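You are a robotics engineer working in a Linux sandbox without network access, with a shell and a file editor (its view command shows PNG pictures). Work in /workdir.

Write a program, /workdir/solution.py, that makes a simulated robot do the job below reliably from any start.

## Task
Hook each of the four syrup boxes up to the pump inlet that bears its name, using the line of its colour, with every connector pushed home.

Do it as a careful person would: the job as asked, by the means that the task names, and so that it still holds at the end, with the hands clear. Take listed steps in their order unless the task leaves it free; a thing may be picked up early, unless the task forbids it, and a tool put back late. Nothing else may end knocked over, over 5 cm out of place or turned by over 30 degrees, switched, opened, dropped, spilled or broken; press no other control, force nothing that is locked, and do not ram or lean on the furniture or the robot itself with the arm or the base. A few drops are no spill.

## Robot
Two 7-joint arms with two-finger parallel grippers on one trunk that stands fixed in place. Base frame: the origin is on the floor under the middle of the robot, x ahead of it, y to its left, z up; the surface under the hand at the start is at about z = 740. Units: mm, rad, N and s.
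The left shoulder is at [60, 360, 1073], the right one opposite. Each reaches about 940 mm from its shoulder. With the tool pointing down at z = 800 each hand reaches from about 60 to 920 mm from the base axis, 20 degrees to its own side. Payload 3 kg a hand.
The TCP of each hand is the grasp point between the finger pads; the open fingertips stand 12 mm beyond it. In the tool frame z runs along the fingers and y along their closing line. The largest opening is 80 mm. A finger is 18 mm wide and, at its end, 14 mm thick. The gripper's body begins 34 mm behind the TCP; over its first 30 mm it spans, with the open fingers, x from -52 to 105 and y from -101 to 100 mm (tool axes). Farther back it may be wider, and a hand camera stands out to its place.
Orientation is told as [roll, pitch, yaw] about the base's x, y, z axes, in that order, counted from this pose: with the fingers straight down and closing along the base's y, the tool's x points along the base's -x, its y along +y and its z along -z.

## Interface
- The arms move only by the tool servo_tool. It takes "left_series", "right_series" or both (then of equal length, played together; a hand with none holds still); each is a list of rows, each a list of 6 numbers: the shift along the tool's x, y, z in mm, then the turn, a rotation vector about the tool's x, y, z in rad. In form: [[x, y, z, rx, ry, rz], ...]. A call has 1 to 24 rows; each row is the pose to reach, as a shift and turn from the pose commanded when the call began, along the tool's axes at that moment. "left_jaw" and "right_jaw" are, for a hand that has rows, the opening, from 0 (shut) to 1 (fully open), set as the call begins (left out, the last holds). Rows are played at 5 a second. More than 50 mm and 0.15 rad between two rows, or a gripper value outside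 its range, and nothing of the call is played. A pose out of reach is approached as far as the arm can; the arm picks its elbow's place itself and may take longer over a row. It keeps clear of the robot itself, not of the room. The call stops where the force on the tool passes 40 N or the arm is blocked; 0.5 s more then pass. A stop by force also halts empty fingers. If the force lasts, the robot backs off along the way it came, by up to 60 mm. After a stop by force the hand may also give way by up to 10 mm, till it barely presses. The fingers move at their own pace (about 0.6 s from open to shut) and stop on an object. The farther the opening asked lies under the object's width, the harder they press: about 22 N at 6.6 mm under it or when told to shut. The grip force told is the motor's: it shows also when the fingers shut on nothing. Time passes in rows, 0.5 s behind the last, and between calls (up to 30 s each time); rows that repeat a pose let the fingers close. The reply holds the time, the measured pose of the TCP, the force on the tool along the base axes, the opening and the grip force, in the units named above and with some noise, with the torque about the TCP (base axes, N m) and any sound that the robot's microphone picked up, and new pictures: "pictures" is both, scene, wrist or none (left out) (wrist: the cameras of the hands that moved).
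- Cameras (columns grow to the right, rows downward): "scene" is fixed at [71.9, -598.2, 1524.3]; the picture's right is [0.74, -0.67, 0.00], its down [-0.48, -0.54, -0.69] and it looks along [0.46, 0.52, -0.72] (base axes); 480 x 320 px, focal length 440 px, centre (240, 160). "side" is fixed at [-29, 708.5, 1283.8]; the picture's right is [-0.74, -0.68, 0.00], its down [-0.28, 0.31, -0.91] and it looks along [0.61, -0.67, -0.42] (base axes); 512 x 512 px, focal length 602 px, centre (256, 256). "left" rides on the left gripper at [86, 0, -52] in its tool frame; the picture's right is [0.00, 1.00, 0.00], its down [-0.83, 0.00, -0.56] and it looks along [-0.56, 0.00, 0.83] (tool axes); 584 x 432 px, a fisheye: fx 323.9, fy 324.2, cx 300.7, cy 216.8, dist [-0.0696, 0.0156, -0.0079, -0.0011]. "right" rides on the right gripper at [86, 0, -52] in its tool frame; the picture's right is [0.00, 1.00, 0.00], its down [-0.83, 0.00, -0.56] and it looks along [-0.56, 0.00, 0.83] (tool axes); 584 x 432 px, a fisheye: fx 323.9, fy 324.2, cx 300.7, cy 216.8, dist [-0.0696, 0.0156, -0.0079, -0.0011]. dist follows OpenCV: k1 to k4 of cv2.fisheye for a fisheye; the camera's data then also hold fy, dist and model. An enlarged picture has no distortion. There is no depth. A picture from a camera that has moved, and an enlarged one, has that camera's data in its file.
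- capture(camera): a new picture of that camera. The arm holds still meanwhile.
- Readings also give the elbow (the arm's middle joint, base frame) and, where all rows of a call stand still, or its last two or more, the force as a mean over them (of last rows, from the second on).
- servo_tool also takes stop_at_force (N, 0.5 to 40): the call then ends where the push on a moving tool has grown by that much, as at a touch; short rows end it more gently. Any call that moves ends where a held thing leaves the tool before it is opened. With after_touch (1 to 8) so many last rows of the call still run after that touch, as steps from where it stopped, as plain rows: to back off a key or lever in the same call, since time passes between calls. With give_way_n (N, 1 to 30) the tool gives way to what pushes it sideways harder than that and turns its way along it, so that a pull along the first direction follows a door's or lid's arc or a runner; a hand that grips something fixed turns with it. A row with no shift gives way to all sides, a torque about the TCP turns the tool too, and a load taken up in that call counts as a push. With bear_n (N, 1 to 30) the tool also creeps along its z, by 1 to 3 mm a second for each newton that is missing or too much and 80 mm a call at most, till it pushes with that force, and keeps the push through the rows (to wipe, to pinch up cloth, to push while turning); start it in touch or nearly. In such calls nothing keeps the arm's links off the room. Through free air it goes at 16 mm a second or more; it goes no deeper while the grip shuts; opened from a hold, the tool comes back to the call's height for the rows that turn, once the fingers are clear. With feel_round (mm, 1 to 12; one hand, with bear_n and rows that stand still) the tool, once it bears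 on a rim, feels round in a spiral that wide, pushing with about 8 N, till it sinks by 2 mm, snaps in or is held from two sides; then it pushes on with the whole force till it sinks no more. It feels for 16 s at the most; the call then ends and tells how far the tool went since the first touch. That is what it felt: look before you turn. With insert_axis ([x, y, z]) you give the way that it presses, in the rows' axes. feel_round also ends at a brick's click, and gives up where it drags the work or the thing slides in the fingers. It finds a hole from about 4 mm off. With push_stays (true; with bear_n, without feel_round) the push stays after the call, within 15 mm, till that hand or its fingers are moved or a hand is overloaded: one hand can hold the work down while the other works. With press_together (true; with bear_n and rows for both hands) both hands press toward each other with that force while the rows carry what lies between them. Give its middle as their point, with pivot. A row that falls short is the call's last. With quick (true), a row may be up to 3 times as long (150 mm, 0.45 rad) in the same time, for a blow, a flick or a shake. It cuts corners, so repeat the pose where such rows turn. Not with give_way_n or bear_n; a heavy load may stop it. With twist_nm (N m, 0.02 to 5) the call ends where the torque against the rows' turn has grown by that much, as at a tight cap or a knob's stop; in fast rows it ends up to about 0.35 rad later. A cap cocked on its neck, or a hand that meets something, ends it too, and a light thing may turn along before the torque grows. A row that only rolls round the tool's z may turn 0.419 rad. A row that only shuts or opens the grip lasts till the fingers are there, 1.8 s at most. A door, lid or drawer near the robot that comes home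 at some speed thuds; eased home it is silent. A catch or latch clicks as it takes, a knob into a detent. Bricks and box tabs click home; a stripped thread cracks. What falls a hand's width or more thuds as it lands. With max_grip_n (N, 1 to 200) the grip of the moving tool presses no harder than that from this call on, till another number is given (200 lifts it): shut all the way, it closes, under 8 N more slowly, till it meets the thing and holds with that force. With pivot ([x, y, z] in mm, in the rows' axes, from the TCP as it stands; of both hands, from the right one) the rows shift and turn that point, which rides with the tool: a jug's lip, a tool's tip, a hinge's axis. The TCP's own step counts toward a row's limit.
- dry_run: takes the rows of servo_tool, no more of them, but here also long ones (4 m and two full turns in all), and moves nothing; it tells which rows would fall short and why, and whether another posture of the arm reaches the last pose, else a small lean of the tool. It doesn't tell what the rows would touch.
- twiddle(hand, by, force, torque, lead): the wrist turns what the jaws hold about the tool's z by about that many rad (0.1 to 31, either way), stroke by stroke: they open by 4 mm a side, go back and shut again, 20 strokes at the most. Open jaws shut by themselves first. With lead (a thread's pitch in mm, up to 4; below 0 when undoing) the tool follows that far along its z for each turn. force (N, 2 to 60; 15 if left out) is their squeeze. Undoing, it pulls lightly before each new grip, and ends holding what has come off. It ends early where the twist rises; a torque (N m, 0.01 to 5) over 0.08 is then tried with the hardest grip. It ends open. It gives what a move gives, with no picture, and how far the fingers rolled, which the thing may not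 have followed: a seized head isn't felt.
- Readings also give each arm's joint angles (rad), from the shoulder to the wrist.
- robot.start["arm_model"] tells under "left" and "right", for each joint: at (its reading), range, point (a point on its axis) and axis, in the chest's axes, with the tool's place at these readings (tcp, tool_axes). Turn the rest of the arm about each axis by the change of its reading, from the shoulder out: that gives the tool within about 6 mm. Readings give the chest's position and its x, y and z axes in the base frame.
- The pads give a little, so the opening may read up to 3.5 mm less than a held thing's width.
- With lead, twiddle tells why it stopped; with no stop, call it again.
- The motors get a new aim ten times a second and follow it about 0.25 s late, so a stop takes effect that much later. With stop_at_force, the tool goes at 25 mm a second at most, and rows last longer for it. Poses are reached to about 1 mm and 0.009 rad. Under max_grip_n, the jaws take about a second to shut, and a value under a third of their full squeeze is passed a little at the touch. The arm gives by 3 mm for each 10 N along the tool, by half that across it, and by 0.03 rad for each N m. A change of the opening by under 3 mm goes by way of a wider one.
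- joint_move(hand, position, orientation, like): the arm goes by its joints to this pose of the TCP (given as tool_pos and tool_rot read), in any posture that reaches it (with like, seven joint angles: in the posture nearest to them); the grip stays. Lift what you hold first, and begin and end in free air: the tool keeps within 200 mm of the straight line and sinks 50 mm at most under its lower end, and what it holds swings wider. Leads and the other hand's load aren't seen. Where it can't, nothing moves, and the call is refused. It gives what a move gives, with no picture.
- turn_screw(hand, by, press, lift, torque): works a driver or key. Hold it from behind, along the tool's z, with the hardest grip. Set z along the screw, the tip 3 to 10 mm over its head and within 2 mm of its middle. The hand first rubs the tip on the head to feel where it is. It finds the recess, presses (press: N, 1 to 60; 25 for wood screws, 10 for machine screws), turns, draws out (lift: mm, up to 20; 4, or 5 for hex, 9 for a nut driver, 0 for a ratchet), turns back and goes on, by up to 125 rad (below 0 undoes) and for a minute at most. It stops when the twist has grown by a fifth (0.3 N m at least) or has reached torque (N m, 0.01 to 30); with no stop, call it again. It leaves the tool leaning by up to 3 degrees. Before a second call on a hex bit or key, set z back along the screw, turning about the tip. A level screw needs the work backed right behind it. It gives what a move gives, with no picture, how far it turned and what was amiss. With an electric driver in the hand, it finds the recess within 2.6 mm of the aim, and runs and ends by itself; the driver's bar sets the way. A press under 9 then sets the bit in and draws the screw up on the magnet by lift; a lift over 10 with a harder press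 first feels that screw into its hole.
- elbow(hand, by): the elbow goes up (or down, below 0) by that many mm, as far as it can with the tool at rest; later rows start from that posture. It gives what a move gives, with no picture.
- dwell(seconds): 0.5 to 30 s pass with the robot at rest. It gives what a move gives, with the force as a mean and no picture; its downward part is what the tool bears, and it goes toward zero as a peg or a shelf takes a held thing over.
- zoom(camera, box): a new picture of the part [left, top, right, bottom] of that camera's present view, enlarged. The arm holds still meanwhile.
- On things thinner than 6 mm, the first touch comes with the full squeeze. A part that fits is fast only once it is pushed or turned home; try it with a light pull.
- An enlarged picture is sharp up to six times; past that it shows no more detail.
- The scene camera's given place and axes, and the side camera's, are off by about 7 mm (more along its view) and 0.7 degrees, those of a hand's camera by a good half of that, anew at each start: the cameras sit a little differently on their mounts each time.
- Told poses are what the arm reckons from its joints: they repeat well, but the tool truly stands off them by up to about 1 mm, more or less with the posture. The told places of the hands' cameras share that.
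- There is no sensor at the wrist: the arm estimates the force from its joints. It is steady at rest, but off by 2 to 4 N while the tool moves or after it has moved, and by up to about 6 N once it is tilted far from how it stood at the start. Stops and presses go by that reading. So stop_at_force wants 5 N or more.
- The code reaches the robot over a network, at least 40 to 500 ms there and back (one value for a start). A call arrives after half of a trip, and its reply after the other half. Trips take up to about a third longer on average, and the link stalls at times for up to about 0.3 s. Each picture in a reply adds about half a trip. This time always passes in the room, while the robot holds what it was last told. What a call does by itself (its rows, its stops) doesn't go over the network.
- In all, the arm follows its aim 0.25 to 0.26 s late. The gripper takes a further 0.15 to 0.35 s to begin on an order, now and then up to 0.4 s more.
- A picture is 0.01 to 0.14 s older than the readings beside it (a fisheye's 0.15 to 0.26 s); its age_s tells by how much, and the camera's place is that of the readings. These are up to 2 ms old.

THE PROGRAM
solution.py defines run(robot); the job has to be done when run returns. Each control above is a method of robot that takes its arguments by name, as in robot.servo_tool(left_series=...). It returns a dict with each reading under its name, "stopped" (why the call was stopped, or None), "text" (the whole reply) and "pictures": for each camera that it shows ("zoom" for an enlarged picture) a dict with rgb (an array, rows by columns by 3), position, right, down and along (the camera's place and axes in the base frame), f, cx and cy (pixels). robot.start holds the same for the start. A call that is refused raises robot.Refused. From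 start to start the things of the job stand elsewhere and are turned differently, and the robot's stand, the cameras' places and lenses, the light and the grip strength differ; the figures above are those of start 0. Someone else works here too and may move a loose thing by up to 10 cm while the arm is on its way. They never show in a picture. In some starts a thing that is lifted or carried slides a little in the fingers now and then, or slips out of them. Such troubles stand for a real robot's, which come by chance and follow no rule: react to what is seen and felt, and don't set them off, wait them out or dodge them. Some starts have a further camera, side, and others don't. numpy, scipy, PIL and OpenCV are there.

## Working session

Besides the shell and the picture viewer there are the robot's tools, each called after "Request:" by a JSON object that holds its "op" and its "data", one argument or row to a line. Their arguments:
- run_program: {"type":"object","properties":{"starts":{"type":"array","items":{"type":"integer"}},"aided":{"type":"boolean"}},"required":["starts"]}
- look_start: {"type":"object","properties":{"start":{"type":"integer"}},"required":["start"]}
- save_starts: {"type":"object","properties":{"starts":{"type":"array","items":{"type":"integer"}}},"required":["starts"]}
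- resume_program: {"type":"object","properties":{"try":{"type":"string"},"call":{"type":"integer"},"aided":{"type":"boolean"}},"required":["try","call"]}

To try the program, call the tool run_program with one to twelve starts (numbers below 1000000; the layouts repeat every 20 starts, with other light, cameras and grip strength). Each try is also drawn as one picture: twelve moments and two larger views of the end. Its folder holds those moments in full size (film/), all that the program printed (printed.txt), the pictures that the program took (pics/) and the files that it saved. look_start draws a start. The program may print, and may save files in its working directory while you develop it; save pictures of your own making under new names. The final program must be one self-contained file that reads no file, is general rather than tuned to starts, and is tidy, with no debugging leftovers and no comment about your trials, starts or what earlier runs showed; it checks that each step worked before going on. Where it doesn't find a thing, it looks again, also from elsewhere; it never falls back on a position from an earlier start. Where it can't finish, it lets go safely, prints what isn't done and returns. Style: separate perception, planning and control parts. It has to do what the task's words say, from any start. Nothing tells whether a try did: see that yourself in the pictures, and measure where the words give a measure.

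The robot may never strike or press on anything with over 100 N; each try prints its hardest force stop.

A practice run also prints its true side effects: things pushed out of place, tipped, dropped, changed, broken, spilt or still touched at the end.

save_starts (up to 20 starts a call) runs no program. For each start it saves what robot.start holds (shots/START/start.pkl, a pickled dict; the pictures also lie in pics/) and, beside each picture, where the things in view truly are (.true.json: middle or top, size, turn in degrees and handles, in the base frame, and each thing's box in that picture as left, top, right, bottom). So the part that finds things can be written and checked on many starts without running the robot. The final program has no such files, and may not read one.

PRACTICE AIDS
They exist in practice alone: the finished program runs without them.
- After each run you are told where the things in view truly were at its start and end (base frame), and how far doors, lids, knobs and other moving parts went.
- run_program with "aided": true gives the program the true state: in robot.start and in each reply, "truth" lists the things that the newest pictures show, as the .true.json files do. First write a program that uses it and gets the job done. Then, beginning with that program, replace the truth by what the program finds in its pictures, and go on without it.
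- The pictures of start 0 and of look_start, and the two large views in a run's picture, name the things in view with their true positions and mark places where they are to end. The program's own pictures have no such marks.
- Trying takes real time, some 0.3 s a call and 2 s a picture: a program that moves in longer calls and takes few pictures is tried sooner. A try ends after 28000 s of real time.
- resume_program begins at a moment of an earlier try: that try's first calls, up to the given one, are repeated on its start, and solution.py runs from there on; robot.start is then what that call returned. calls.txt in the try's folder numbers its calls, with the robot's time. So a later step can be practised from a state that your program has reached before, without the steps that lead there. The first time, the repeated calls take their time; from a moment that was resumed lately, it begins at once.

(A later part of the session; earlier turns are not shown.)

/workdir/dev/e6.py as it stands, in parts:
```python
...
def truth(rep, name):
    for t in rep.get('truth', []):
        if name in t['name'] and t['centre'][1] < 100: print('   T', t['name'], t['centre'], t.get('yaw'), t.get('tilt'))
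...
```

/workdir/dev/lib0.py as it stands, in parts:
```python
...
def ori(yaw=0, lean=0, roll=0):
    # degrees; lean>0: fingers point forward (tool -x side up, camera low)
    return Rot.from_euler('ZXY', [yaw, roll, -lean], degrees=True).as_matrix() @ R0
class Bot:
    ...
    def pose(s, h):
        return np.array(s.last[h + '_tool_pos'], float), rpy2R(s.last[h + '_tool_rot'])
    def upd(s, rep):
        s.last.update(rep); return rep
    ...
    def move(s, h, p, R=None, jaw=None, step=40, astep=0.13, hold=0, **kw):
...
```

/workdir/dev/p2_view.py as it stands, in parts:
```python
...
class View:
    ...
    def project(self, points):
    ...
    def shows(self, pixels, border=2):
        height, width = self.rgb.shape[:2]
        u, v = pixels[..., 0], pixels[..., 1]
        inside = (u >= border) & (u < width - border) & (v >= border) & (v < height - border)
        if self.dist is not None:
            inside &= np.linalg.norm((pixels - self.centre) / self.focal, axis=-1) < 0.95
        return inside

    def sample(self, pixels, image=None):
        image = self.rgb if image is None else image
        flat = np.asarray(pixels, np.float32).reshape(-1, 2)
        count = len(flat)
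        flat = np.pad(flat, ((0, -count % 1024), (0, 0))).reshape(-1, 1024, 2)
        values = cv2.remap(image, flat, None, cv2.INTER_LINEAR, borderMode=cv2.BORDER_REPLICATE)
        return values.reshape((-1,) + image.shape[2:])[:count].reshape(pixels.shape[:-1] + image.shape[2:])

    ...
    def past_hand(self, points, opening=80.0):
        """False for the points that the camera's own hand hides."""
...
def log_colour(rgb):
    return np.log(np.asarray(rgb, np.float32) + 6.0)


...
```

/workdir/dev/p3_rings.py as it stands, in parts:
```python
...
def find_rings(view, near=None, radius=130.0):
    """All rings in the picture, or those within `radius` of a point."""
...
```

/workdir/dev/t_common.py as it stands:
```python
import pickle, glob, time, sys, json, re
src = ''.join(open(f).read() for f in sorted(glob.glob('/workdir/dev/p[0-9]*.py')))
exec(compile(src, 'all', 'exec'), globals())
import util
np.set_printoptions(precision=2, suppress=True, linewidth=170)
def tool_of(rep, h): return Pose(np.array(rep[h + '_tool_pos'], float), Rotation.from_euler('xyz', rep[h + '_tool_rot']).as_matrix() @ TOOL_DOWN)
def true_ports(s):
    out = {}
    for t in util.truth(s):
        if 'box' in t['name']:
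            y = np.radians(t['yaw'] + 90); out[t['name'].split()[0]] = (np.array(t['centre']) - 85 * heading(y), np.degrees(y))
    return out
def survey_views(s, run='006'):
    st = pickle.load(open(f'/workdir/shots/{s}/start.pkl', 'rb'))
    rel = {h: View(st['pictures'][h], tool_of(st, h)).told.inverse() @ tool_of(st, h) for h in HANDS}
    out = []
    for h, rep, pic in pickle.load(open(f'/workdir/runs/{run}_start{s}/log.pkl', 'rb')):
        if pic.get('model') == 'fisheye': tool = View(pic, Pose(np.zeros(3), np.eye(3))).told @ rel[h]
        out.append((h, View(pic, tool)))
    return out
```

View /workdir/view/m.png

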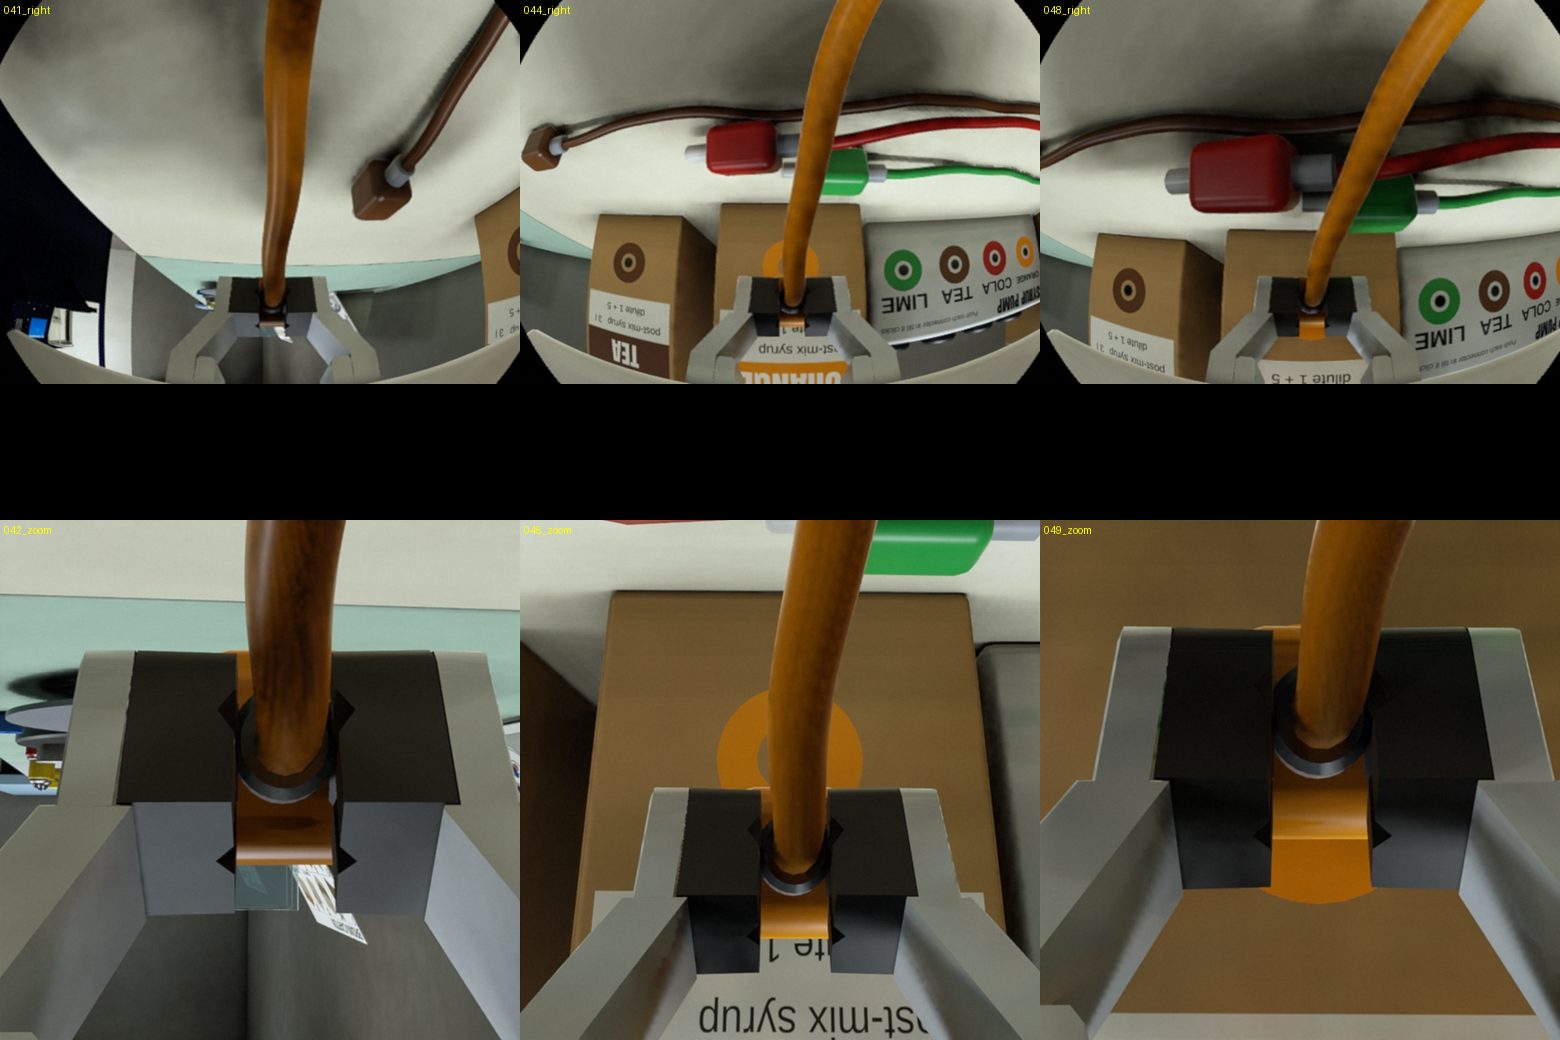

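View /workdir/view/m2.png

```text
The path /workdir/view/m2.png does not exist. Please provide a valid path.
```

```bash
cd /workdir
cat > dev/e8.py <<'E'
CAM = np.array([86., 0, -52])
def run(robot):
    b = Bot(robot); log = []
    def place(h, cam, yaw, lean):
        s = 1 if h == 'left' else -1
        R = ori(s * yaw, lean); p = np.array(cam) * [1, s, 1] - R @ CAM
        b.move(h, p, R); b.upd(robot.dwell(seconds=0.5))
    def shot(h):
        rep = robot.capture(camera=h); log.append((h, {}, rep['pictures'][h]))
    look = ((360, 290, 1170), 0, -8)
    for h in ('left', 'right'): place(h, *look)
    for h in ('left', 'right'): shot(h)
    for h in ('left', 'right'):
        for v in [((300, 400, 1030), -45, 12), ((270, 150, 990), 0, 22), ((300, 0, 1030), 45, 12)]:
            place(h, *v); shot(h)
        place(h, *look)
    pickle.dump(log, open('log.pkl', 'wb'))
    if abs(robot.start['left_tool_pos'][0] - 621) < 0.5:
        r = robot.dry_run(left_series=[[-100, 0, 200, 0, 0, 0], [-700, 0, 200, 0, 0, 0]]); print({k: v for k, v in r.items() if k != 'pictures'})
        r = robot.dry_run(left_series=[[0, 0, 200, 0, 0, 1.5], [0, 0, 200, 0, 0, 3.0], [0, 0, 200, 0, 0, 4.5]]); print({k: v for k, v in r.items() if k != 'pictures'})
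        r = robot.dry_run(left_series=[[0, 0, 200, 0, 0, 0]]); print({k: v for k, v in r.items() if k != 'pictures'})
E
cat dev/lib0.py dev/e8.py > solution.py
```

```text
(no output)
```

Request:
{"op": "run_program", "data": {
  "starts": [0,1,2,3,5,9,14,17]
}}

```text
start 0: the program ran to its end; ended at 32 s after 31 calls; force stops 0; side effects: none; picture: runs/009_start0/film.png
truly, at the start (base frame, mm): orange syrup line middle [431.0, -97.0, 744.0]; orange connector middle [382.0, 194.0, 751.0], turned 10.0 degrees; orange connector middle [481.0, -388.0, 751.0], turned -171.0 degrees; red syrup line middle [490.0, 58.0, 747.0]; red connector middle [462.0, 351.0, 751.0], turned 1.0 degrees; red connector middle [542.0, -232.0, 755.0], turned -169.0 degrees; brown syrup line middle [515.0, -73.0, 744.0]; brown connector middle [493.0, 222.0, 751.0], turned 4.0 degrees; brown connector middle [532.0, -367.0, 751.0], turned -176.0 degrees; green syrup line middle [589.0, 108.0, 744.0]; green connector middle [603.0, 402.0, 751.0], turned -3.0 degrees; green connector middle [570.0, -187.0, 751.0], turned 177.0 degrees; lime syrup box middle [725.0, 188.0, 835.0], turned -80.0 degrees; cola syrup box middle [763.0, 360.0, 835.0], turned -88.0 degrees; orange syrup box middle [723.0, -213.0, 835.0], turned -91.0 degrees; tea syrup box middle [756.0, -361.0, 835.0], turned -88.0 degrees
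truly, at the end (base frame, mm): orange syrup line middle [431.0, -97.0, 744.0]; orange connector middle [382.0, 194.0, 751.0], turned 10.0 degrees; orange connector middle [481.0, -388.0, 751.0], turned -171.0 degrees; red syrup line middle [490.0, 58.0, 747.0]; red connector middle [462.0, 351.0, 751.0], turned 1.0 degrees; red connector middle [542.0, -232.0, 755.0], turned -169.0 degrees; brown syrup line middle [515.0, -73.0, 744.0]; brown connector middle [493.0, 222.0, 751.0], turned 4.0 degrees; brown connector middle [532.0, -367.0, 751.0], turned -176.0 degrees; green syrup line middle [589.0, 108.0, 744.0]; green connector middle [603.0, 402.0, 751.0], turned -3.0 degrees; green connector middle [570.0, -187.0, 751.0], turned 177.0 degrees; orange syrup box middle [723.0, -213.0, 835.0], turned -91.0 degrees; lime syrup box middle [725.0, 188.0, 835.0], turned -80.0 degrees; tea syrup box middle [756.0, -361.0, 835.0], turned -88.0 degrees; cola syrup box middle [763.0, 360.0, 835.0], turned -88.0 degrees
{'stopped': None, 'text': 'left hand would fall short: row 2 (row 2: the arm is stretched; short by 271.0 mm and 0.0 rad; no clear posture reaches the last pose from here)', 'left hand would fall short': 'row 2 (row 2: the arm is stretched; short by 271.0 mm and 0.0 rad; no clear posture reaches the last pose from here)'}
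{'stopped': None, 'text': 'every row is in reach', 'every row is in reach': ''}
{'stopped': None, 'text': 'every row is in reach', 'every row is in reach': ''}

start 1: the program ran to its end; ended at 38 s after 28 calls; force stops 0; side effects: none; picture: runs/009_start1/film.png
truly, at the start (base frame, mm): orange syrup line middle [262.0, 91.0, 744.0]; orange connector middle [241.0, 386.0, 751.0], turned 4.0 degrees; orange connector middle [279.0, -203.0, 751.0], turned -176.0 degrees; red syrup line middle [335.0, 8.0, 744.0]; red connector middle [333.0, 303.0, 751.0], turned 0.0 degrees; red connector middle [332.0, -287.0, 751.0], turned 180.0 degrees; brown syrup line middle [474.0, -43.0, 744.0]; brown connector middle [481.0, 253.0, 751.0], turned -4.0 degrees; brown connector middle [477.0, -338.0, 751.0], turned -178.0 degrees; green syrup line middle [456.0, 192.0, 744.0]; green connector middle [468.0, 487.0, 751.0], turned -3.0 degrees; green connector middle [439.0, -103.0, 751.0], turned 177.0 degrees; cola syrup box middle [600.0, 437.0, 835.0], turned -91.0 degrees; lime syrup box middle [610.0, 291.0, 835.0], turned -94.0 degrees; orange syrup box middle [585.0, -126.0, 835.0], turned -100.0 degrees; tea syrup box middle [607.0, -301.0, 835.0], turned -114.0 degrees
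truly, at the end (base frame, mm): orange syrup line middle [262.0, 91.0, 744.0]; orange connector middle [241.0, 386.0, 751.0], turned 4.0 degrees; orange connector middle [279.0, -203.0, 751.0], turned -176.0 degrees; red syrup line middle [335.0, 8.0, 744.0]; red connector middle [333.0, 303.0, 751.0], turned 0.0 degrees; red connector middle [332.0, -287.0, 751.0], turned 180.0 degrees; brown syrup line middle [474.0, -43.0, 744.0]; brown connector middle [481.0, 253.0, 751.0], turned -4.0 degrees; brown connector middle [477.0, -338.0, 751.0], turned -178.0 degrees; green syrup line middle [456.0, 192.0, 744.0]; green connector middle [468.0, 487.0, 751.0], turned -3.0 degrees; green connector middle [439.0, -103.0, 751.0], turned 177.0 degrees; tea syrup box middle [607.0, -301.0, 835.0], turned -114.0 degrees; lime syrup box middle [610.0, 291.0, 835.0], turned -94.0 degrees; cola syrup box middle [600.0, 437.0, 835.0], turned -91.0 degrees; orange syrup box middle [585.0, -126.0, 835.0], turned -100.0 degrees

start 2: the program ran to its end; ended at 32 s after 28 calls; force stops 0; side effects: none; picture: runs/009_start2/film.png
truly, at the start (base frame, mm): orange syrup line middle [370.0, 41.0, 744.0]; orange connector middle [422.0, 331.0, 751.0], turned -10.0 degrees; orange connector middle [320.0, -250.0, 751.0], turned 170.0 degrees; red syrup line middle [369.0, -96.0, 746.0]; red connector middle [364.0, 199.0, 751.0], turned 0.0 degrees; red connector middle [366.0, -391.0, 751.0], turned -180.0 degrees; brown syrup line middle [446.0, -153.0, 746.0]; brown connector middle [431.0, 140.0, 751.0], turned 3.0 degrees; brown connector middle [468.0, -445.0, 751.0], turned -178.0 degrees; green syrup line middle [452.0, -109.0, 746.0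]; green connector middle [502.0, 180.0, 751.0], turned -9.0 degrees; green connector middle [409.0, -399.0, 751.0], turned 171.0 degrees; lime syrup box middle [638.0, 165.0, 835.0], turned -88.0 degrees; orange syrup box middle [616.0, -266.0, 835.0], turned -103.0 degrees; tea syrup box middle [643.0, -468.0, 835.0], turned -124.0 degrees; cola syrup box middle [640.0, 309.0, 835.0], turned -83.0 degrees
truly, at the end (base frame, mm): orange syrup line middle [370.0, 41.0, 744.0]; orange connector middle [422.0, 331.0, 751.0], turned -10.0 degrees; orange connector middle [320.0, -250.0, 751.0], turned 170.0 degrees; red syrup line middle [369.0, -96.0, 746.0]; red connector middle [364.0, 199.0, 751.0], turned 0.0 degrees; red connector middle [366.0, -391.0, 751.0], turned -180.0 degrees; brown syrup line middle [446.0, -153.0, 746.0]; brown connector middle [431.0, 140.0, 751.0], turned 3.0 degrees; brown connector middle [468.0, -445.0, 751.0], turned -178.0 degrees; green syrup line middle [452.0, -109.0, 746.0]; green connector middle [502.0, 180.0, 751.0], turned -9.0 degrees; green connector middle [409.0, -399.0, 751.0], turned 171.0 degrees; orange syrup box middle [616.0, -266.0, 835.0], turned -103.0 degrees; cola syrup box middle [640.0, 309.0, 835.0], turned -83.0 degrees; lime syrup box middle [638.0, 165.0, 835.0], turned -88.0 degrees; tea syrup box middle [643.0, -468.0, 835.0], turned -124.0 degrees

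start 3: the program ran to its end; ended at 31 s after 28 calls; force stops 0; side effects: none; picture: runs/009_start3/film.png
truly, at the start (base frame, mm): orange syrup line middle [376.0, 7.0, 744.0]; orange connector middle [364.0, 302.0, 751.0], turned 2.0 degrees; orange connector middle [384.0, -288.0, 751.0], turned -178.0 degrees; red syrup line middle [412.0, 179.0, 744.0]; red connector middle [392.0, 473.0, 751.0], turned 3.0 degrees; red connector middle [427.0, -116.0, 751.0], turned -177.0 degrees; brown syrup line middle [452.0, 49.0, 744.0]; brown connector middle [463.0, 344.0, 751.0], turned -3.0 degrees; brown connector middle [437.0, -246.0, 751.0], turned 178.0 degrees; green syrup line middle [514.0, -4.0, 744.0]; green connector middle [512.0, 291.0, 751.0], turned 0.0 degrees; green connector middle [511.0, -299.0, 751.0], turned 180.0 degrees; orange syrup box middle [680.0, -116.0, 835.0], turned -91.0 degrees; tea syrup box middle [659.0, -292.0, 835.0], turned -97.0 degrees; lime syrup box middle [680.0, 295.0, 835.0], turned -99.0 degrees; cola syrup box middle [699.0, 460.0, 835.0], turned -84.0 degrees
truly, at the end (base frame, mm): orange syrup line middle [376.0, 7.0, 744.0]; orange connector middle [364.0, 302.0, 751.0], turned 2.0 degrees; orange connector middle [384.0, -288.0, 751.0], turned -178.0 degrees; red syrup line middle [412.0, 179.0, 744.0]; red connector middle [392.0, 473.0, 751.0], turned 3.0 degrees; red connector middle [427.0, -116.0, 751.0], turned -177.0 degrees; brown syrup line middle [452.0, 49.0, 744.0]; brown connector middle [463.0, 344.0, 751.0], turned -3.0 degrees; brown connector middle [437.0, -246.0, 751.0], turned 178.0 degrees; green syrup line middle [514.0, -4.0, 744.0]; green connector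 middle [512.0, 291.0, 751.0], turned 0.0 degrees; green connector middle [511.0, -299.0, 751.0], turned 180.0 degrees; tea syrup box middle [659.0, -292.0, 835.0], turned -97.0 degrees; lime syrup box middle [680.0, 295.0, 835.0], turned -99.0 degrees; orange syrup box middle [680.0, -116.0, 835.0], turned -91.0 degrees; cola syrup box middle [699.0, 460.0, 835.0], turned -84.0 degrees

start 5: the program ran to its end; ended at 36 s after 28 calls; force stops 0; side effects: none; picture: runs/009_start5/film.png
truly, at the start (base frame, mm): orange syrup line middle [366.0, 36.0, 744.0]; orange connector middle [370.0, 331.0, 751.0], turned -1.0 degrees; orange connector middle [356.0, -259.0, 751.0], turned 179.0 degrees; red syrup line middle [461.0, 163.0, 744.0]; red connector middle [531.0, 448.0, 751.0], turned -16.0 degrees; red connector middle [411.0, -128.0, 751.0], turned 168.0 degrees; brown syrup line middle [502.0, -92.0, 744.0]; brown connector middle [492.0, 201.0, 751.0], turned 4.0 degrees; brown connector middle [507.0, -386.0, 751.0], turned -178.0 degrees; green syrup line middle [556.0, 60.0, 744.0]; green connector middle [564.0, 354.0, 751.0], turned -8.0 degrees; green connector middle [575.0, -234.0, 751.0], turned -174.0 degrees; orange syrup box middle [715.0, -192.0, 835.0], turned -85.0 degrees; tea syrup box middle [720.0, -332.0, 835.0], turned -90.0 degrees; lime syrup box middle [660.0, 261.0, 835.0], turned -82.0 degrees; cola syrup box middle [685.0, 424.0, 835.0], turned -75.0 degrees
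truly, at the end (base frame, mm): orange syrup line middle [366.0, 36.0, 744.0]; orange connector middle [370.0, 331.0, 751.0], turned -1.0 degrees; orange connector middle [356.0, -259.0, 751.0], turned 179.0 degrees; red syrup line middle [461.0, 163.0, 744.0]; red connector middle [531.0, 448.0, 751.0], turned -16.0 degrees; red connector middle [411.0, -128.0, 751.0], turned 168.0 degrees; brown syrup line middle [502.0, -92.0, 744.0]; brown connector middle [492.0, 201.0, 751.0], turned 4.0 degrees; brown connector middle [507.0, -386.0, 751.0], turned -178.0 degrees; green syrup line middle [556.0, 60.0, 744.0]; green connector middle [564.0, 354.0, 751.0], turned -8.0 degrees; green connector middle [575.0, -234.0, 751.0], turned -174.0 degrees; lime syrup box middle [660.0, 261.0, 835.0], turned -82.0 degrees; cola syrup box middle [685.0, 424.0, 835.0], turned -75.0 degrees; tea syrup box middle [720.0, -332.0, 835.0], turned -90.0 degrees; orange syrup box middle [715.0, -192.0, 835.0], turned -85.0 degrees

start 9: the program ran to its end; ended at 37 s after 28 calls; force stops 0; side effects: none; picture: runs/009_start9/film.png
truly, at the start (base frame, mm): orange syrup line middle [393.0, -159.0, 745.0]; orange connector middle [343.0, 122.0, 751.0], turned 28.0 degrees; orange connector middle [397.0, -453.0, 751.0], turned -179.0 degrees; red syrup line middle [399.0, 14.0, 746.0]; red connector middle [369.0, 307.0, 751.0], turned 1.0 degrees; red connector middle [441.0, -277.0, 751.0], turned -172.0 degrees; brown syrup line middle [547.0, -60.0, 744.0]; brown connector middle [488.0, 230.0, 751.0], turned 9.0 degrees; brown connector middle [583.0, -353.0, 751.0], turned -171.0 degrees; green syrup line middle [499.0, -98.0, 746.0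]; green connector middle [546.0, 179.0, 751.0], turned 8.0 degrees; green connector middle [523.0, -368.0, 751.0], turned -146.0 degrees; lime syrup box middle [662.0, 140.0, 835.0], turned -92.0 degrees; cola syrup box middle [698.0, 322.0, 835.0], turned -74.0 degrees; orange syrup box middle [709.0, -288.0, 835.0], turned -104.0 degrees; tea syrup box middle [720.0, -432.0, 835.0], turned -90.0 degrees
truly, at the end (base frame, mm): orange syrup line middle [393.0, -159.0, 745.0]; orange connector middle [343.0, 122.0, 751.0], turned 28.0 degrees; orange connector middle [397.0, -453.0, 751.0], turned -179.0 degrees; red syrup line middle [399.0, 14.0, 746.0]; red connector middle [369.0, 307.0, 751.0], turned 1.0 degrees; red connector middle [441.0, -277.0, 751.0], turned -172.0 degrees; brown syrup line middle [547.0, -60.0, 744.0]; brown connector middle [488.0, 230.0, 751.0], turned 9.0 degrees; brown connector middle [583.0, -353.0, 751.0], turned -171.0 degrees; green syrup line middle [499.0, -98.0, 746.0]; green connector middle [546.0, 179.0, 751.0], turned 8.0 degrees; green connector middle [523.0, -368.0, 751.0], turned -146.0 degrees; cola syrup box middle [698.0, 322.0, 835.0], turned -74.0 degrees; lime syrup box middle [662.0, 140.0, 835.0], turned -92.0 degrees; orange syrup box middle [709.0, -288.0, 835.0], turned -104.0 degrees; tea syrup box middle [720.0, -432.0, 835.0], turned -90.0 degrees

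start 14: the program ran to its end; ended at 31 s after 28 calls; force stops 0; side effects: none; picture: runs/009_start14/film.png
truly, at the start (base frame, mm): orange syrup line middle [328.0, -70.0, 744.0]; orange connector middle [296.0, 223.0, 751.0], turned 6.0 degrees; orange connector middle [356.0, -364.0, 751.0], turned -174.0 degrees; red syrup line middle [353.0, 171.0, 744.0]; red connector middle [318.0, 464.0, 751.0], turned 6.0 degrees; red connector middle [383.0, -123.0, 751.0], turned -174.0 degrees; brown syrup line middle [508.0, -35.0, 744.0]; brown connector middle [427.0, 239.0, 751.0], turned 26.0 degrees; brown connector middle [505.0, -324.0, 751.0], turned -174.0 degrees; green syrup line middle [474.0, 117.0, 746.0]; green connector middle [451.0, 407.0, 751.0], turned 2.0 degrees; green connector middle [467.0, -176.0, 751.0], turned -175.0 degrees; lime syrup box middle [650.0, 240.0, 835.0], turned -87.0 degrees; cola syrup box middle [609.0, 433.0, 835.0], turned -68.0 degrees; orange syrup box middle [620.0, -172.0, 835.0], turned -94.0 degrees; tea syrup box middle [669.0, -323.0, 835.0], turned -93.0 degrees
truly, at the end (base frame, mm): orange syrup line middle [328.0, -70.0, 744.0]; orange connector middle [296.0, 223.0, 751.0], turned 6.0 degrees; orange connector middle [356.0, -364.0, 751.0], turned -174.0 degrees; red syrup line middle [353.0, 171.0, 744.0]; red connector middle [318.0, 464.0, 751.0], turned 6.0 degrees; red connector middle [383.0, -123.0, 751.0], turned -174.0 degrees; brown syrup line middle [508.0, -35.0, 744.0]; brown connector middle [427.0, 239.0, 751.0], turned 26.0 degrees; brown connector middle [505.0, -324.0, 751.0], turned -174.0 degrees; green syrup line middle [474.0, 117.0, 746.0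]; green connector middle [451.0, 407.0, 751.0], turned 2.0 degrees; green connector middle [467.0, -176.0, 751.0], turned -175.0 degrees; lime syrup box middle [650.0, 240.0, 835.0], turned -87.0 degrees; orange syrup box middle [620.0, -172.0, 835.0], turned -94.0 degrees; cola syrup box middle [609.0, 433.0, 835.0], turned -68.0 degrees; tea syrup box middle [669.0, -323.0, 835.0], turned -93.0 degrees

start 17: the program ran to its end; ended at 38 s after 28 calls; force stops 0; side effects: none; picture: runs/009_start17/film.png
truly, at the start (base frame, mm): orange syrup line middle [268.0, 107.0, 744.0]; orange connector middle [253.0, 402.0, 751.0], turned 3.0 degrees; orange connector middle [280.0, -188.0, 751.0], turned -177.0 degrees; red syrup line middle [338.0, -19.0, 744.0]; red connector middle [330.0, 276.0, 751.0], turned 1.0 degrees; red connector middle [342.0, -314.0, 751.0], turned -179.0 degrees; brown syrup line middle [376.0, 62.0, 744.0]; brown connector middle [366.0, 357.0, 751.0], turned 2.0 degrees; brown connector middle [382.0, -233.0, 751.0], turned -178.0 degrees; green syrup line middle [485.0, 143.0, 744.0]; green connector middle [483.0, 435.0, 751.0], turned -9.0 degrees; green connector middle [487.0, -151.0, 751.0], turned 180.0 degrees; cola syrup box middle [610.0, 475.0, 835.0], turned -76.0 degrees; lime syrup box middle [584.0, 293.0, 837.0], turned -102.0 degrees; orange syrup box middle [604.0, -126.0, 835.0], turned -89.0 degrees; tea syrup box middle [555.0, -275.0, 835.0], turned -91.0 degrees
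truly, at the end (base frame, mm): orange syrup line middle [268.0, 107.0, 744.0]; orange connector middle [253.0, 402.0, 751.0], turned 3.0 degrees; orange connector middle [280.0, -188.0, 751.0], turned -177.0 degrees; red syrup line middle [338.0, -19.0, 744.0]; red connector middle [330.0, 276.0, 751.0], turned 1.0 degrees; red connector middle [342.0, -314.0, 751.0], turned -179.0 degrees; brown syrup line middle [376.0, 62.0, 744.0]; brown connector middle [366.0, 357.0, 751.0], turned 2.0 degrees; brown connector middle [382.0, -233.0, 751.0], turned -178.0 degrees; green syrup line middle [485.0, 143.0, 744.0]; green connector middle [483.0, 435.0, 751.0], turned -9.0 degrees; green connector middle [487.0, -151.0, 751.0], turned 180.0 degrees; tea syrup box middle [555.0, -275.0, 835.0], turned -91.0 degrees; lime syrup box middle [584.0, 293.0, 837.0], turned -102.0 degrees; orange syrup box middle [604.0, -126.0, 835.0], turned -89.0 degrees; cola syrup box middle [610.0, 475.0, 835.0], turned -76.0 degrees
```

```bash
cd /workdir/dev
cat > t5.py <<'E'
from t_common import *
ims=[]
for s in (0,1,2,3,5,9,14,17):
    V=survey_views(s,'009')
    xs=np.arange(700,160,-1.);ys=np.arange(620,-620,-1.)
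    g=np.stack(np.broadcast_arrays(xs[:,None],ys[None],745.),-1)
    out=np.zeros(g.shape,np.uint8)
    for h,v in V[:2]:
        px=v.project(g); ok=v.shows(px)&v.past_hand(g)&(g[...,1]*SIDE[h]>0)
        out[ok]=v.sample(px)[ok]
    ims.append(cv2.resize(out,None,fx=.65,fy=.65,interpolation=cv2.INTER_AREA))
M=np.vstack([np.hstack(ims[i:i+2]) for i in range(0,8,2)])
cv2.imwrite('../view/m.png',M[...,::-1])
E
python3 t5.py
```

```text
(no output)
```

View /workdir/view/m.png

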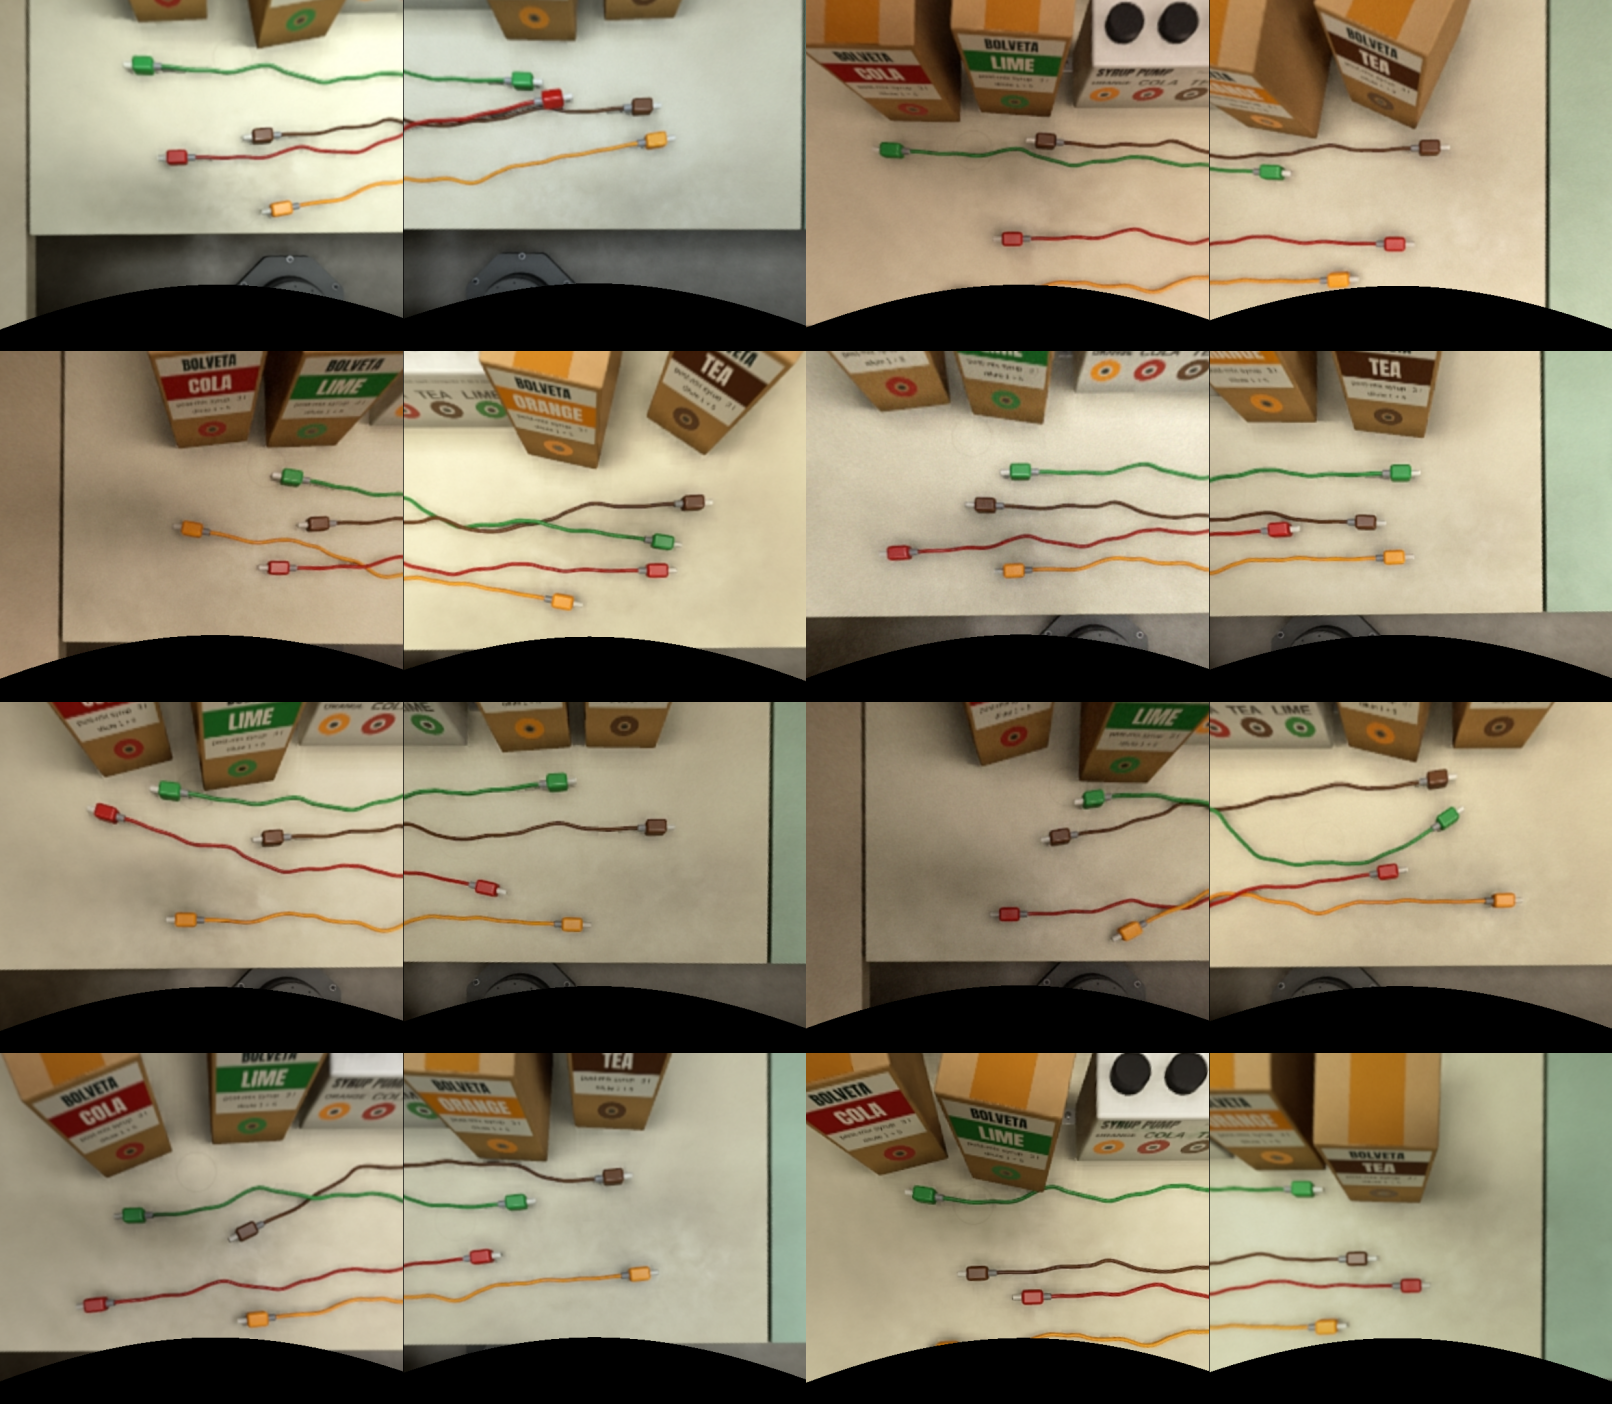

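```bash
cd /workdir/dev && cat > t6.py <<'E'
from t_common import *
from collections import defaultdict
rows=defaultdict(list)
for s in (0,1,2,3,5,9,14,17):
    V=survey_views(s,'009'); T=util.truth(s)
    for h,v in V:
        for r in find_rings(v):
            tp=true_ports(s)
            n=[k for k in tp if np.linalg.norm(tp[k][0][:2]-r.pose.p[:2])<25]
            d=log_colour(r.rgb)-log_colour(r.backing)
            rows[s].append((h,n[0] if n else 'P',r.pose.p.round(0).tolist(),round(np.degrees(r.pose.yaw)),r.rgb.round().tolist(),r.backing.round().tolist(),round(r.support,2)))
pickle.dump(dict(rows),open('/tmp/rings.pkl','wb'))
for s in (2,9):
    for r in sorted(rows[s],key=lambda r:(r[0],-r[2][1])): print(s,*r)
E
time python3 t6.py
```

```text
2 left cola [560.0, 295.0, 790.0] 7 [121.0, 30.0, 16.0] [125.0, 83.0, 38.0] 0.98
2 left cola [556.0, 293.0, 790.0] 7 [102.0, 30.0, 17.0] [104.0, 67.0, 30.0] 0.75
2 left cola [559.0, 293.0, 790.0] 6 [120.0, 27.0, 15.0] [120.0, 80.0, 37.0] 1.0
2 left cola [554.0, 292.0, 790.0] 6 [116.0, 28.0, 16.0] [117.0, 78.0, 35.0] 0.96
2 left lime [557.0, 159.0, 790.0] 2 [39.0, 80.0, 28.0] [116.0, 77.0, 34.0] 0.94
2 left lime [556.0, 156.0, 790.0] 1 [34.0, 75.0, 25.0] [110.0, 73.0, 32.0] 1.0
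2 left lime [551.0, 155.0, 790.0] 2 [46.0, 78.0, 30.0] [109.0, 73.0, 32.0] 0.92
2 left P [588.0, 21.0, 790.0] 0 [181.0, 101.0, 18.0] [155.0, 137.0, 113.0] 1.0
2 left P [585.0, 19.0, 790.0] 0 [163.0, 98.0, 37.0] [151.0, 130.0, 105.0] 0.73
2 left P [587.0, 18.0, 790.0] -1 [171.0, 95.0, 15.0] [145.0, 128.0, 105.0] 1.0
2 left P [581.0, 17.0, 790.0] -1 [164.0, 98.0, 29.0] [149.0, 129.0, 104.0] 0.94
2 left P [587.0, -38.0, 790.0] 0 [135.0, 41.0, 25.0] [157.0, 140.0, 115.0] 1.0
2 left P [587.0, -41.0, 790.0] 0 [125.0, 36.0, 22.0] [147.0, 131.0, 108.0] 1.0
2 left P [585.0, -42.0, 790.0] 0 [120.0, 56.0, 38.0] [153.0, 131.0, 107.0] 0.9
2 left P [581.0, -42.0, 790.0] -1 [117.0, 47.0, 30.0] [148.0, 129.0, 107.0] 0.96
2 left P [587.0, -98.0, 790.0] 0 [83.0, 52.0, 27.0] [158.0, 140.0, 115.0] 1.0
2 left P [586.0, -101.0, 790.0] 0 [74.0, 45.0, 22.0] [147.0, 130.0, 107.0] 1.0
2 left P [585.0, -102.0, 790.0] 0 [86.0, 62.0, 40.0] [150.0, 131.0, 107.0] 0.98
2 left P [580.0, -102.0, 790.0] 0 [76.0, 53.0, 30.0] [144.0, 127.0, 104.0] 0.98
2 left P [587.0, -157.0, 790.0] 0 [47.0, 85.0, 33.0] [133.0, 117.0, 92.0] 0.96
2 left P [585.0, -161.0, 790.0] -1 [51.0, 68.0, 31.0] [108.0, 96.0, 71.0] 0.92
2 left P [586.0, -161.0, 790.0] 0 [34.0, 73.0, 22.0] [117.0, 101.0, 79.0] 1.0
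2 left P [580.0, -162.0, 790.0] -1 [39.0, 64.0, 23.0] [106.0, 95.0, 74.0] 0.85
2 left orange [533.0, -252.0, 790.0] -15 [149.0, 87.0, 27.0] [109.0, 69.0, 27.0] 1.0
2 left orange [535.0, -252.0, 790.0] -13 [156.0, 84.0, 11.0] [113.0, 73.0, 32.0] 1.0
2 right lime [551.0, 174.0, 790.0] 4 [92.0, 105.0, 55.0] [122.0, 91.0, 44.0] 0.75
2 right lime [549.0, 168.0, 790.0] 2 [43.0, 89.0, 32.0] [116.0, 84.0, 37.0] 1.0
2 right P [583.0, 32.0, 790.0] 1 [193.0, 127.0, 54.0] [180.0, 165.0, 131.0] 0.77
2 right P [585.0, 29.0, 790.0] 0 [197.0, 116.0, 22.0] [165.0, 156.0, 128.0] 1.0
2 right P [583.0, 28.0, 790.0] 1 [199.0, 127.0, 41.0] [181.0, 165.0, 130.0] 0.98
2 right P [582.0, 27.0, 790.0] 0 [189.0, 110.0, 18.0] [160.0, 151.0, 123.0] 1.0
2 right P [583.0, -30.0, 790.0] 0 [142.0, 66.0, 46.0] [180.0, 165.0, 136.0] 0.88
2 right P [585.0, -32.0, 790.0] 1 [145.0, 47.0, 30.0] [170.0, 161.0, 133.0] 1.0
2 right P [583.0, -33.0, 790.0] 0 [147.0, 56.0, 36.0] [185.0, 172.0, 141.0] 1.0
2 right P [582.0, -34.0, 790.0] 0 [138.0, 41.0, 26.0] [160.0, 153.0, 125.0] 1.0
2 right P [583.0, -91.0, 790.0] 0 [94.0, 71.0, 44.0] [174.0, 163.0, 134.0] 0.92
2 right P [585.0, -93.0, 790.0] 1 [87.0, 58.0, 31.0] [170.0, 160.0, 133.0] 1.0
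2 right P [583.0, -94.0, 790.0] 0 [93.0, 64.0, 36.0] [185.0, 175.0, 145.0] 0.96
2 right P [582.0, -95.0, 790.0] 0 [83.0, 55.0, 30.0] [163.0, 154.0, 127.0] 1.0
2 right P [583.0, -152.0, 790.0] 0 [68.0, 101.0, 48.0] [152.0, 139.0, 109.0] 0.67
2 right P [586.0, -154.0, 790.0] 0 [49.0, 96.0, 36.0] [145.0, 134.0, 108.0] 1.0
2 right P [582.0, -155.0, 790.0] 1 [52.0, 96.0, 39.0] [141.0, 131.0, 105.0] 1.0
2 right orange [531.0, -244.0, 790.0] -12 [180.0, 115.0, 47.0] [124.0, 86.0, 39.0] 0.75
2 right orange [533.0, -246.0, 790.0] -12 [183.0, 106.0, 22.0] [131.0, 93.0, 42.0] 1.0
2 right orange [530.0, -247.0, 790.0] -12 [198.0, 119.0, 35.0] [141.0, 99.0, 45.0] 0.98
2 right orange [530.0, -247.0, 790.0] -13 [178.0, 102.0, 19.0] [126.0, 89.0, 40.0] 1.0
2 right tea [570.0, -419.0, 790.0] -33 [79.0, 51.0, 26.0] [129.0, 91.0, 43.0] 0.98
2 right tea [570.0, -421.0, 790.0] -34 [76.0, 47.0, 23.0] [134.0, 94.0, 44.0] 1.0
2 right tea [570.0, -422.0, 790.0] -34 [89.0, 56.0, 29.0] [151.0, 106.0, 50.0] 1.0
2 right tea [574.0, -422.0, 790.0] -33 [76.0, 46.0, 21.0] [138.0, 98.0, 47.0] 1.0
2 right P [767.0, -541.0, 790.0] -1 [81.0, 77.0, 59.0] [166.0, 136.0, 103.0] 0.71
9 left cola [616.0, 299.0, 790.0] 15 [93.0, 21.0, 11.0] [94.0, 63.0, 27.0] 0.85
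9 left cola [617.0, 297.0, 790.0] 18 [97.0, 17.0, 9.0] [98.0, 65.0, 29.0] 1.0
9 left cola [617.0, 297.0, 790.0] 16 [105.0, 20.0, 11.0] [107.0, 72.0, 33.0] 1.0
9 left cola [614.0, 296.0, 790.0] 16 [111.0, 23.0, 13.0] [112.0, 76.0, 34.0] 1.0
9 left lime [577.0, 147.0, 790.0] -2 [36.0, 63.0, 22.0] [85.0, 58.0, 24.0] 0.69
9 left lime [577.0, 145.0, 790.0] -1 [29.0, 63.0, 19.0] [90.0, 60.0, 24.0] 0.92
9 left lime [578.0, 144.0, 790.0] -1 [27.0, 70.0, 22.0] [97.0, 65.0, 27.0] 1.0
9 left lime [574.0, 144.0, 790.0] -2 [27.0, 72.0, 22.0] [101.0, 68.0, 28.0] 0.98
9 left P [635.0, 27.0, 790.0] 1 [170.0, 93.0, 12.0] [139.0, 126.0, 103.0] 1.0
9 left P [632.0, 27.0, 790.0] 1 [174.0, 96.0, 13.0] [145.0, 131.0, 107.0] 1.0
9 left P [635.0, -30.0, 790.0] 0 [108.0, 39.0, 24.0] [139.0, 122.0, 101.0] 0.96
9 left P [635.0, -31.0, 790.0] 0 [105.0, 33.0, 20.0] [137.0, 122.0, 101.0] 1.0
9 left P [632.0, -31.0, 790.0] 0 [128.0, 33.0, 21.0] [148.0, 135.0, 111.0] 1.0
9 left P [636.0, -32.0, 790.0] 1 [121.0, 29.0, 17.0] [143.0, 129.0, 106.0] 1.0
9 left P [635.0, -88.0, 790.0] 0 [71.0, 49.0, 29.0] [139.0, 127.0, 105.0] 0.98
9 left P [632.0, -90.0, 790.0] 0 [73.0, 44.0, 22.0] [149.0, 135.0, 112.0] 1.0
9 left P [635.0, -91.0, 790.0] 0 [65.0, 44.0, 22.0] [137.0, 124.0, 102.0] 0.96
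9 left P [636.0, -91.0, 790.0] 1 [68.0, 40.0, 19.0] [144.0, 131.0, 109.0] 1.0
9 left P [635.0, -147.0, 790.0] 0 [62.0, 84.0, 43.0] [138.0, 128.0, 104.0] 0.98
9 left P [634.0, -149.0, 790.0] -1 [56.0, 81.0, 39.0] [133.0, 125.0, 102.0] 0.98
9 left P [632.0, -149.0, 790.0] 0 [46.0, 95.0, 36.0] [151.0, 137.0, 115.0] 1.0
9 left P [636.0, -150.0, 790.0] 1 [43.0, 87.0, 33.0] [142.0, 131.0, 108.0] 1.0
9 left orange [626.0, -256.0, 790.0] -14 [143.0, 82.0, 19.0] [105.0, 68.0, 28.0] 1.0
9 left orange [627.0, -258.0, 790.0] -14 [158.0, 86.0, 11.0] [114.0, 76.0, 34.0] 1.0
9 left tea [637.0, -419.0, 790.0] 1 [78.0, 48.0, 20.0] [127.0, 89.0, 45.0] 0.98
9 right cola [607.0, 292.0, 790.0] 17 [93.0, 19.0, 8.0] [96.0, 65.0, 26.0] 1.0
9 right P [637.0, 272.0, 790.0] 9 [109.0, 112.0, 77.0] [58.0, 84.0, 43.0] 0.73
9 right lime [571.0, 144.0, 790.0] -2 [25.0, 68.0, 19.0] [93.0, 65.0, 25.0] 0.85
9 right lime [568.0, 139.0, 790.0] -1 [24.0, 63.0, 17.0] [90.0, 61.0, 23.0] 1.0
9 right lime [568.0, 134.0, 790.0] 1 [55.0, 70.0, 26.0] [92.0, 66.0, 27.0] 0.73
9 right P [629.0, 25.0, 790.0] 1 [170.0, 92.0, 11.0] [138.0, 126.0, 100.0] 1.0
9 right P [629.0, 23.0, 790.0] 1 [175.0, 104.0, 33.0] [157.0, 137.0, 107.0] 0.96
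9 right P [625.0, 21.0, 790.0] 0 [161.0, 87.0, 9.0] [133.0, 121.0, 97.0] 1.0
9 right P [626.0, 16.0, 790.0] 1 [153.0, 87.0, 19.0] [134.0, 118.0, 92.0] 1.0
9 right P [629.0, -34.0, 790.0] 1 [122.0, 30.0, 18.0] [144.0, 132.0, 106.0] 1.0
9 right P [629.0, -37.0, 790.0] 0 [123.0, 42.0, 26.0] [159.0, 144.0, 117.0] 0.98
9 right P [626.0, -38.0, 790.0] -1 [115.0, 27.0, 15.0] [135.0, 125.0, 99.0] 1.0
9 right P [626.0, -43.0, 790.0] -1 [108.0, 29.0, 16.0] [139.0, 127.0, 101.0] 1.0
9 right P [629.0, -93.0, 790.0] 0 [68.0, 40.0, 19.0] [145.0, 133.0, 107.0] 1.0
9 right P [629.0, -96.0, 790.0] 0 [76.0, 50.0, 27.0] [158.0, 146.0, 118.0] 0.98
9 right P [626.0, -96.0, 790.0] 0 [64.0, 37.0, 17.0] [138.0, 128.0, 103.0] 1.0
9 right P [626.0, -102.0, 790.0] -1 [63.0, 38.0, 17.0] [141.0, 130.0, 104.0] 1.0
9 right P [629.0, -152.0, 790.0] 1 [39.0, 88.0, 30.0] [146.0, 135.0, 108.0] 1.0
9 right P [626.0, -155.0, 790.0] 0 [37.0, 86.0, 30.0] [139.0, 127.0, 102.0] 1.0
9 right P [629.0, -156.0, 790.0] 0 [53.0, 95.0, 38.0] [157.0, 145.0, 118.0] 0.98
9 right P [627.0, -161.0, 790.0] 1 [38.0, 85.0, 29.0] [144.0, 132.0, 106.0] 1.0
9 right orange [621.0, -261.0, 790.0] -13 [161.0, 87.0, 9.0] [113.0, 78.0, 33.0] 1.0
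9 right orange [618.0, -264.0, 790.0] -13 [153.0, 82.0, 8.0] [108.0, 74.0, 31.0] 1.0
9 right orange [621.0, -266.0, 790.0] -13 [167.0, 96.0, 21.0] [117.0, 80.0, 33.0] 1.0
9 right orange [618.0, -270.0, 790.0] -13 [157.0, 86.0, 13.0] [110.0, 75.0, 31.0] 1.0
9 right tea [630.0, -423.0, 790.0] 1 [71.0, 42.0, 16.0] [124.0, 87.0, 41.0] 1.0
9 right tea [628.0, -425.0, 790.0] 0 [65.0, 37.0, 16.0] [119.0, 83.0, 38.0] 1.0
9 right tea [630.0, -429.0, 790.0] 1 [77.0, 48.0, 22.0] [132.0, 92.0, 44.0] 0.98
9 right tea [628.0, -431.0, 790.0] 1 [68.0, 39.0, 19.0] [121.0, 84.0, 38.0] 1.0
real	1m10.279s
user	1m6.772s
sys	0m1.925s
```

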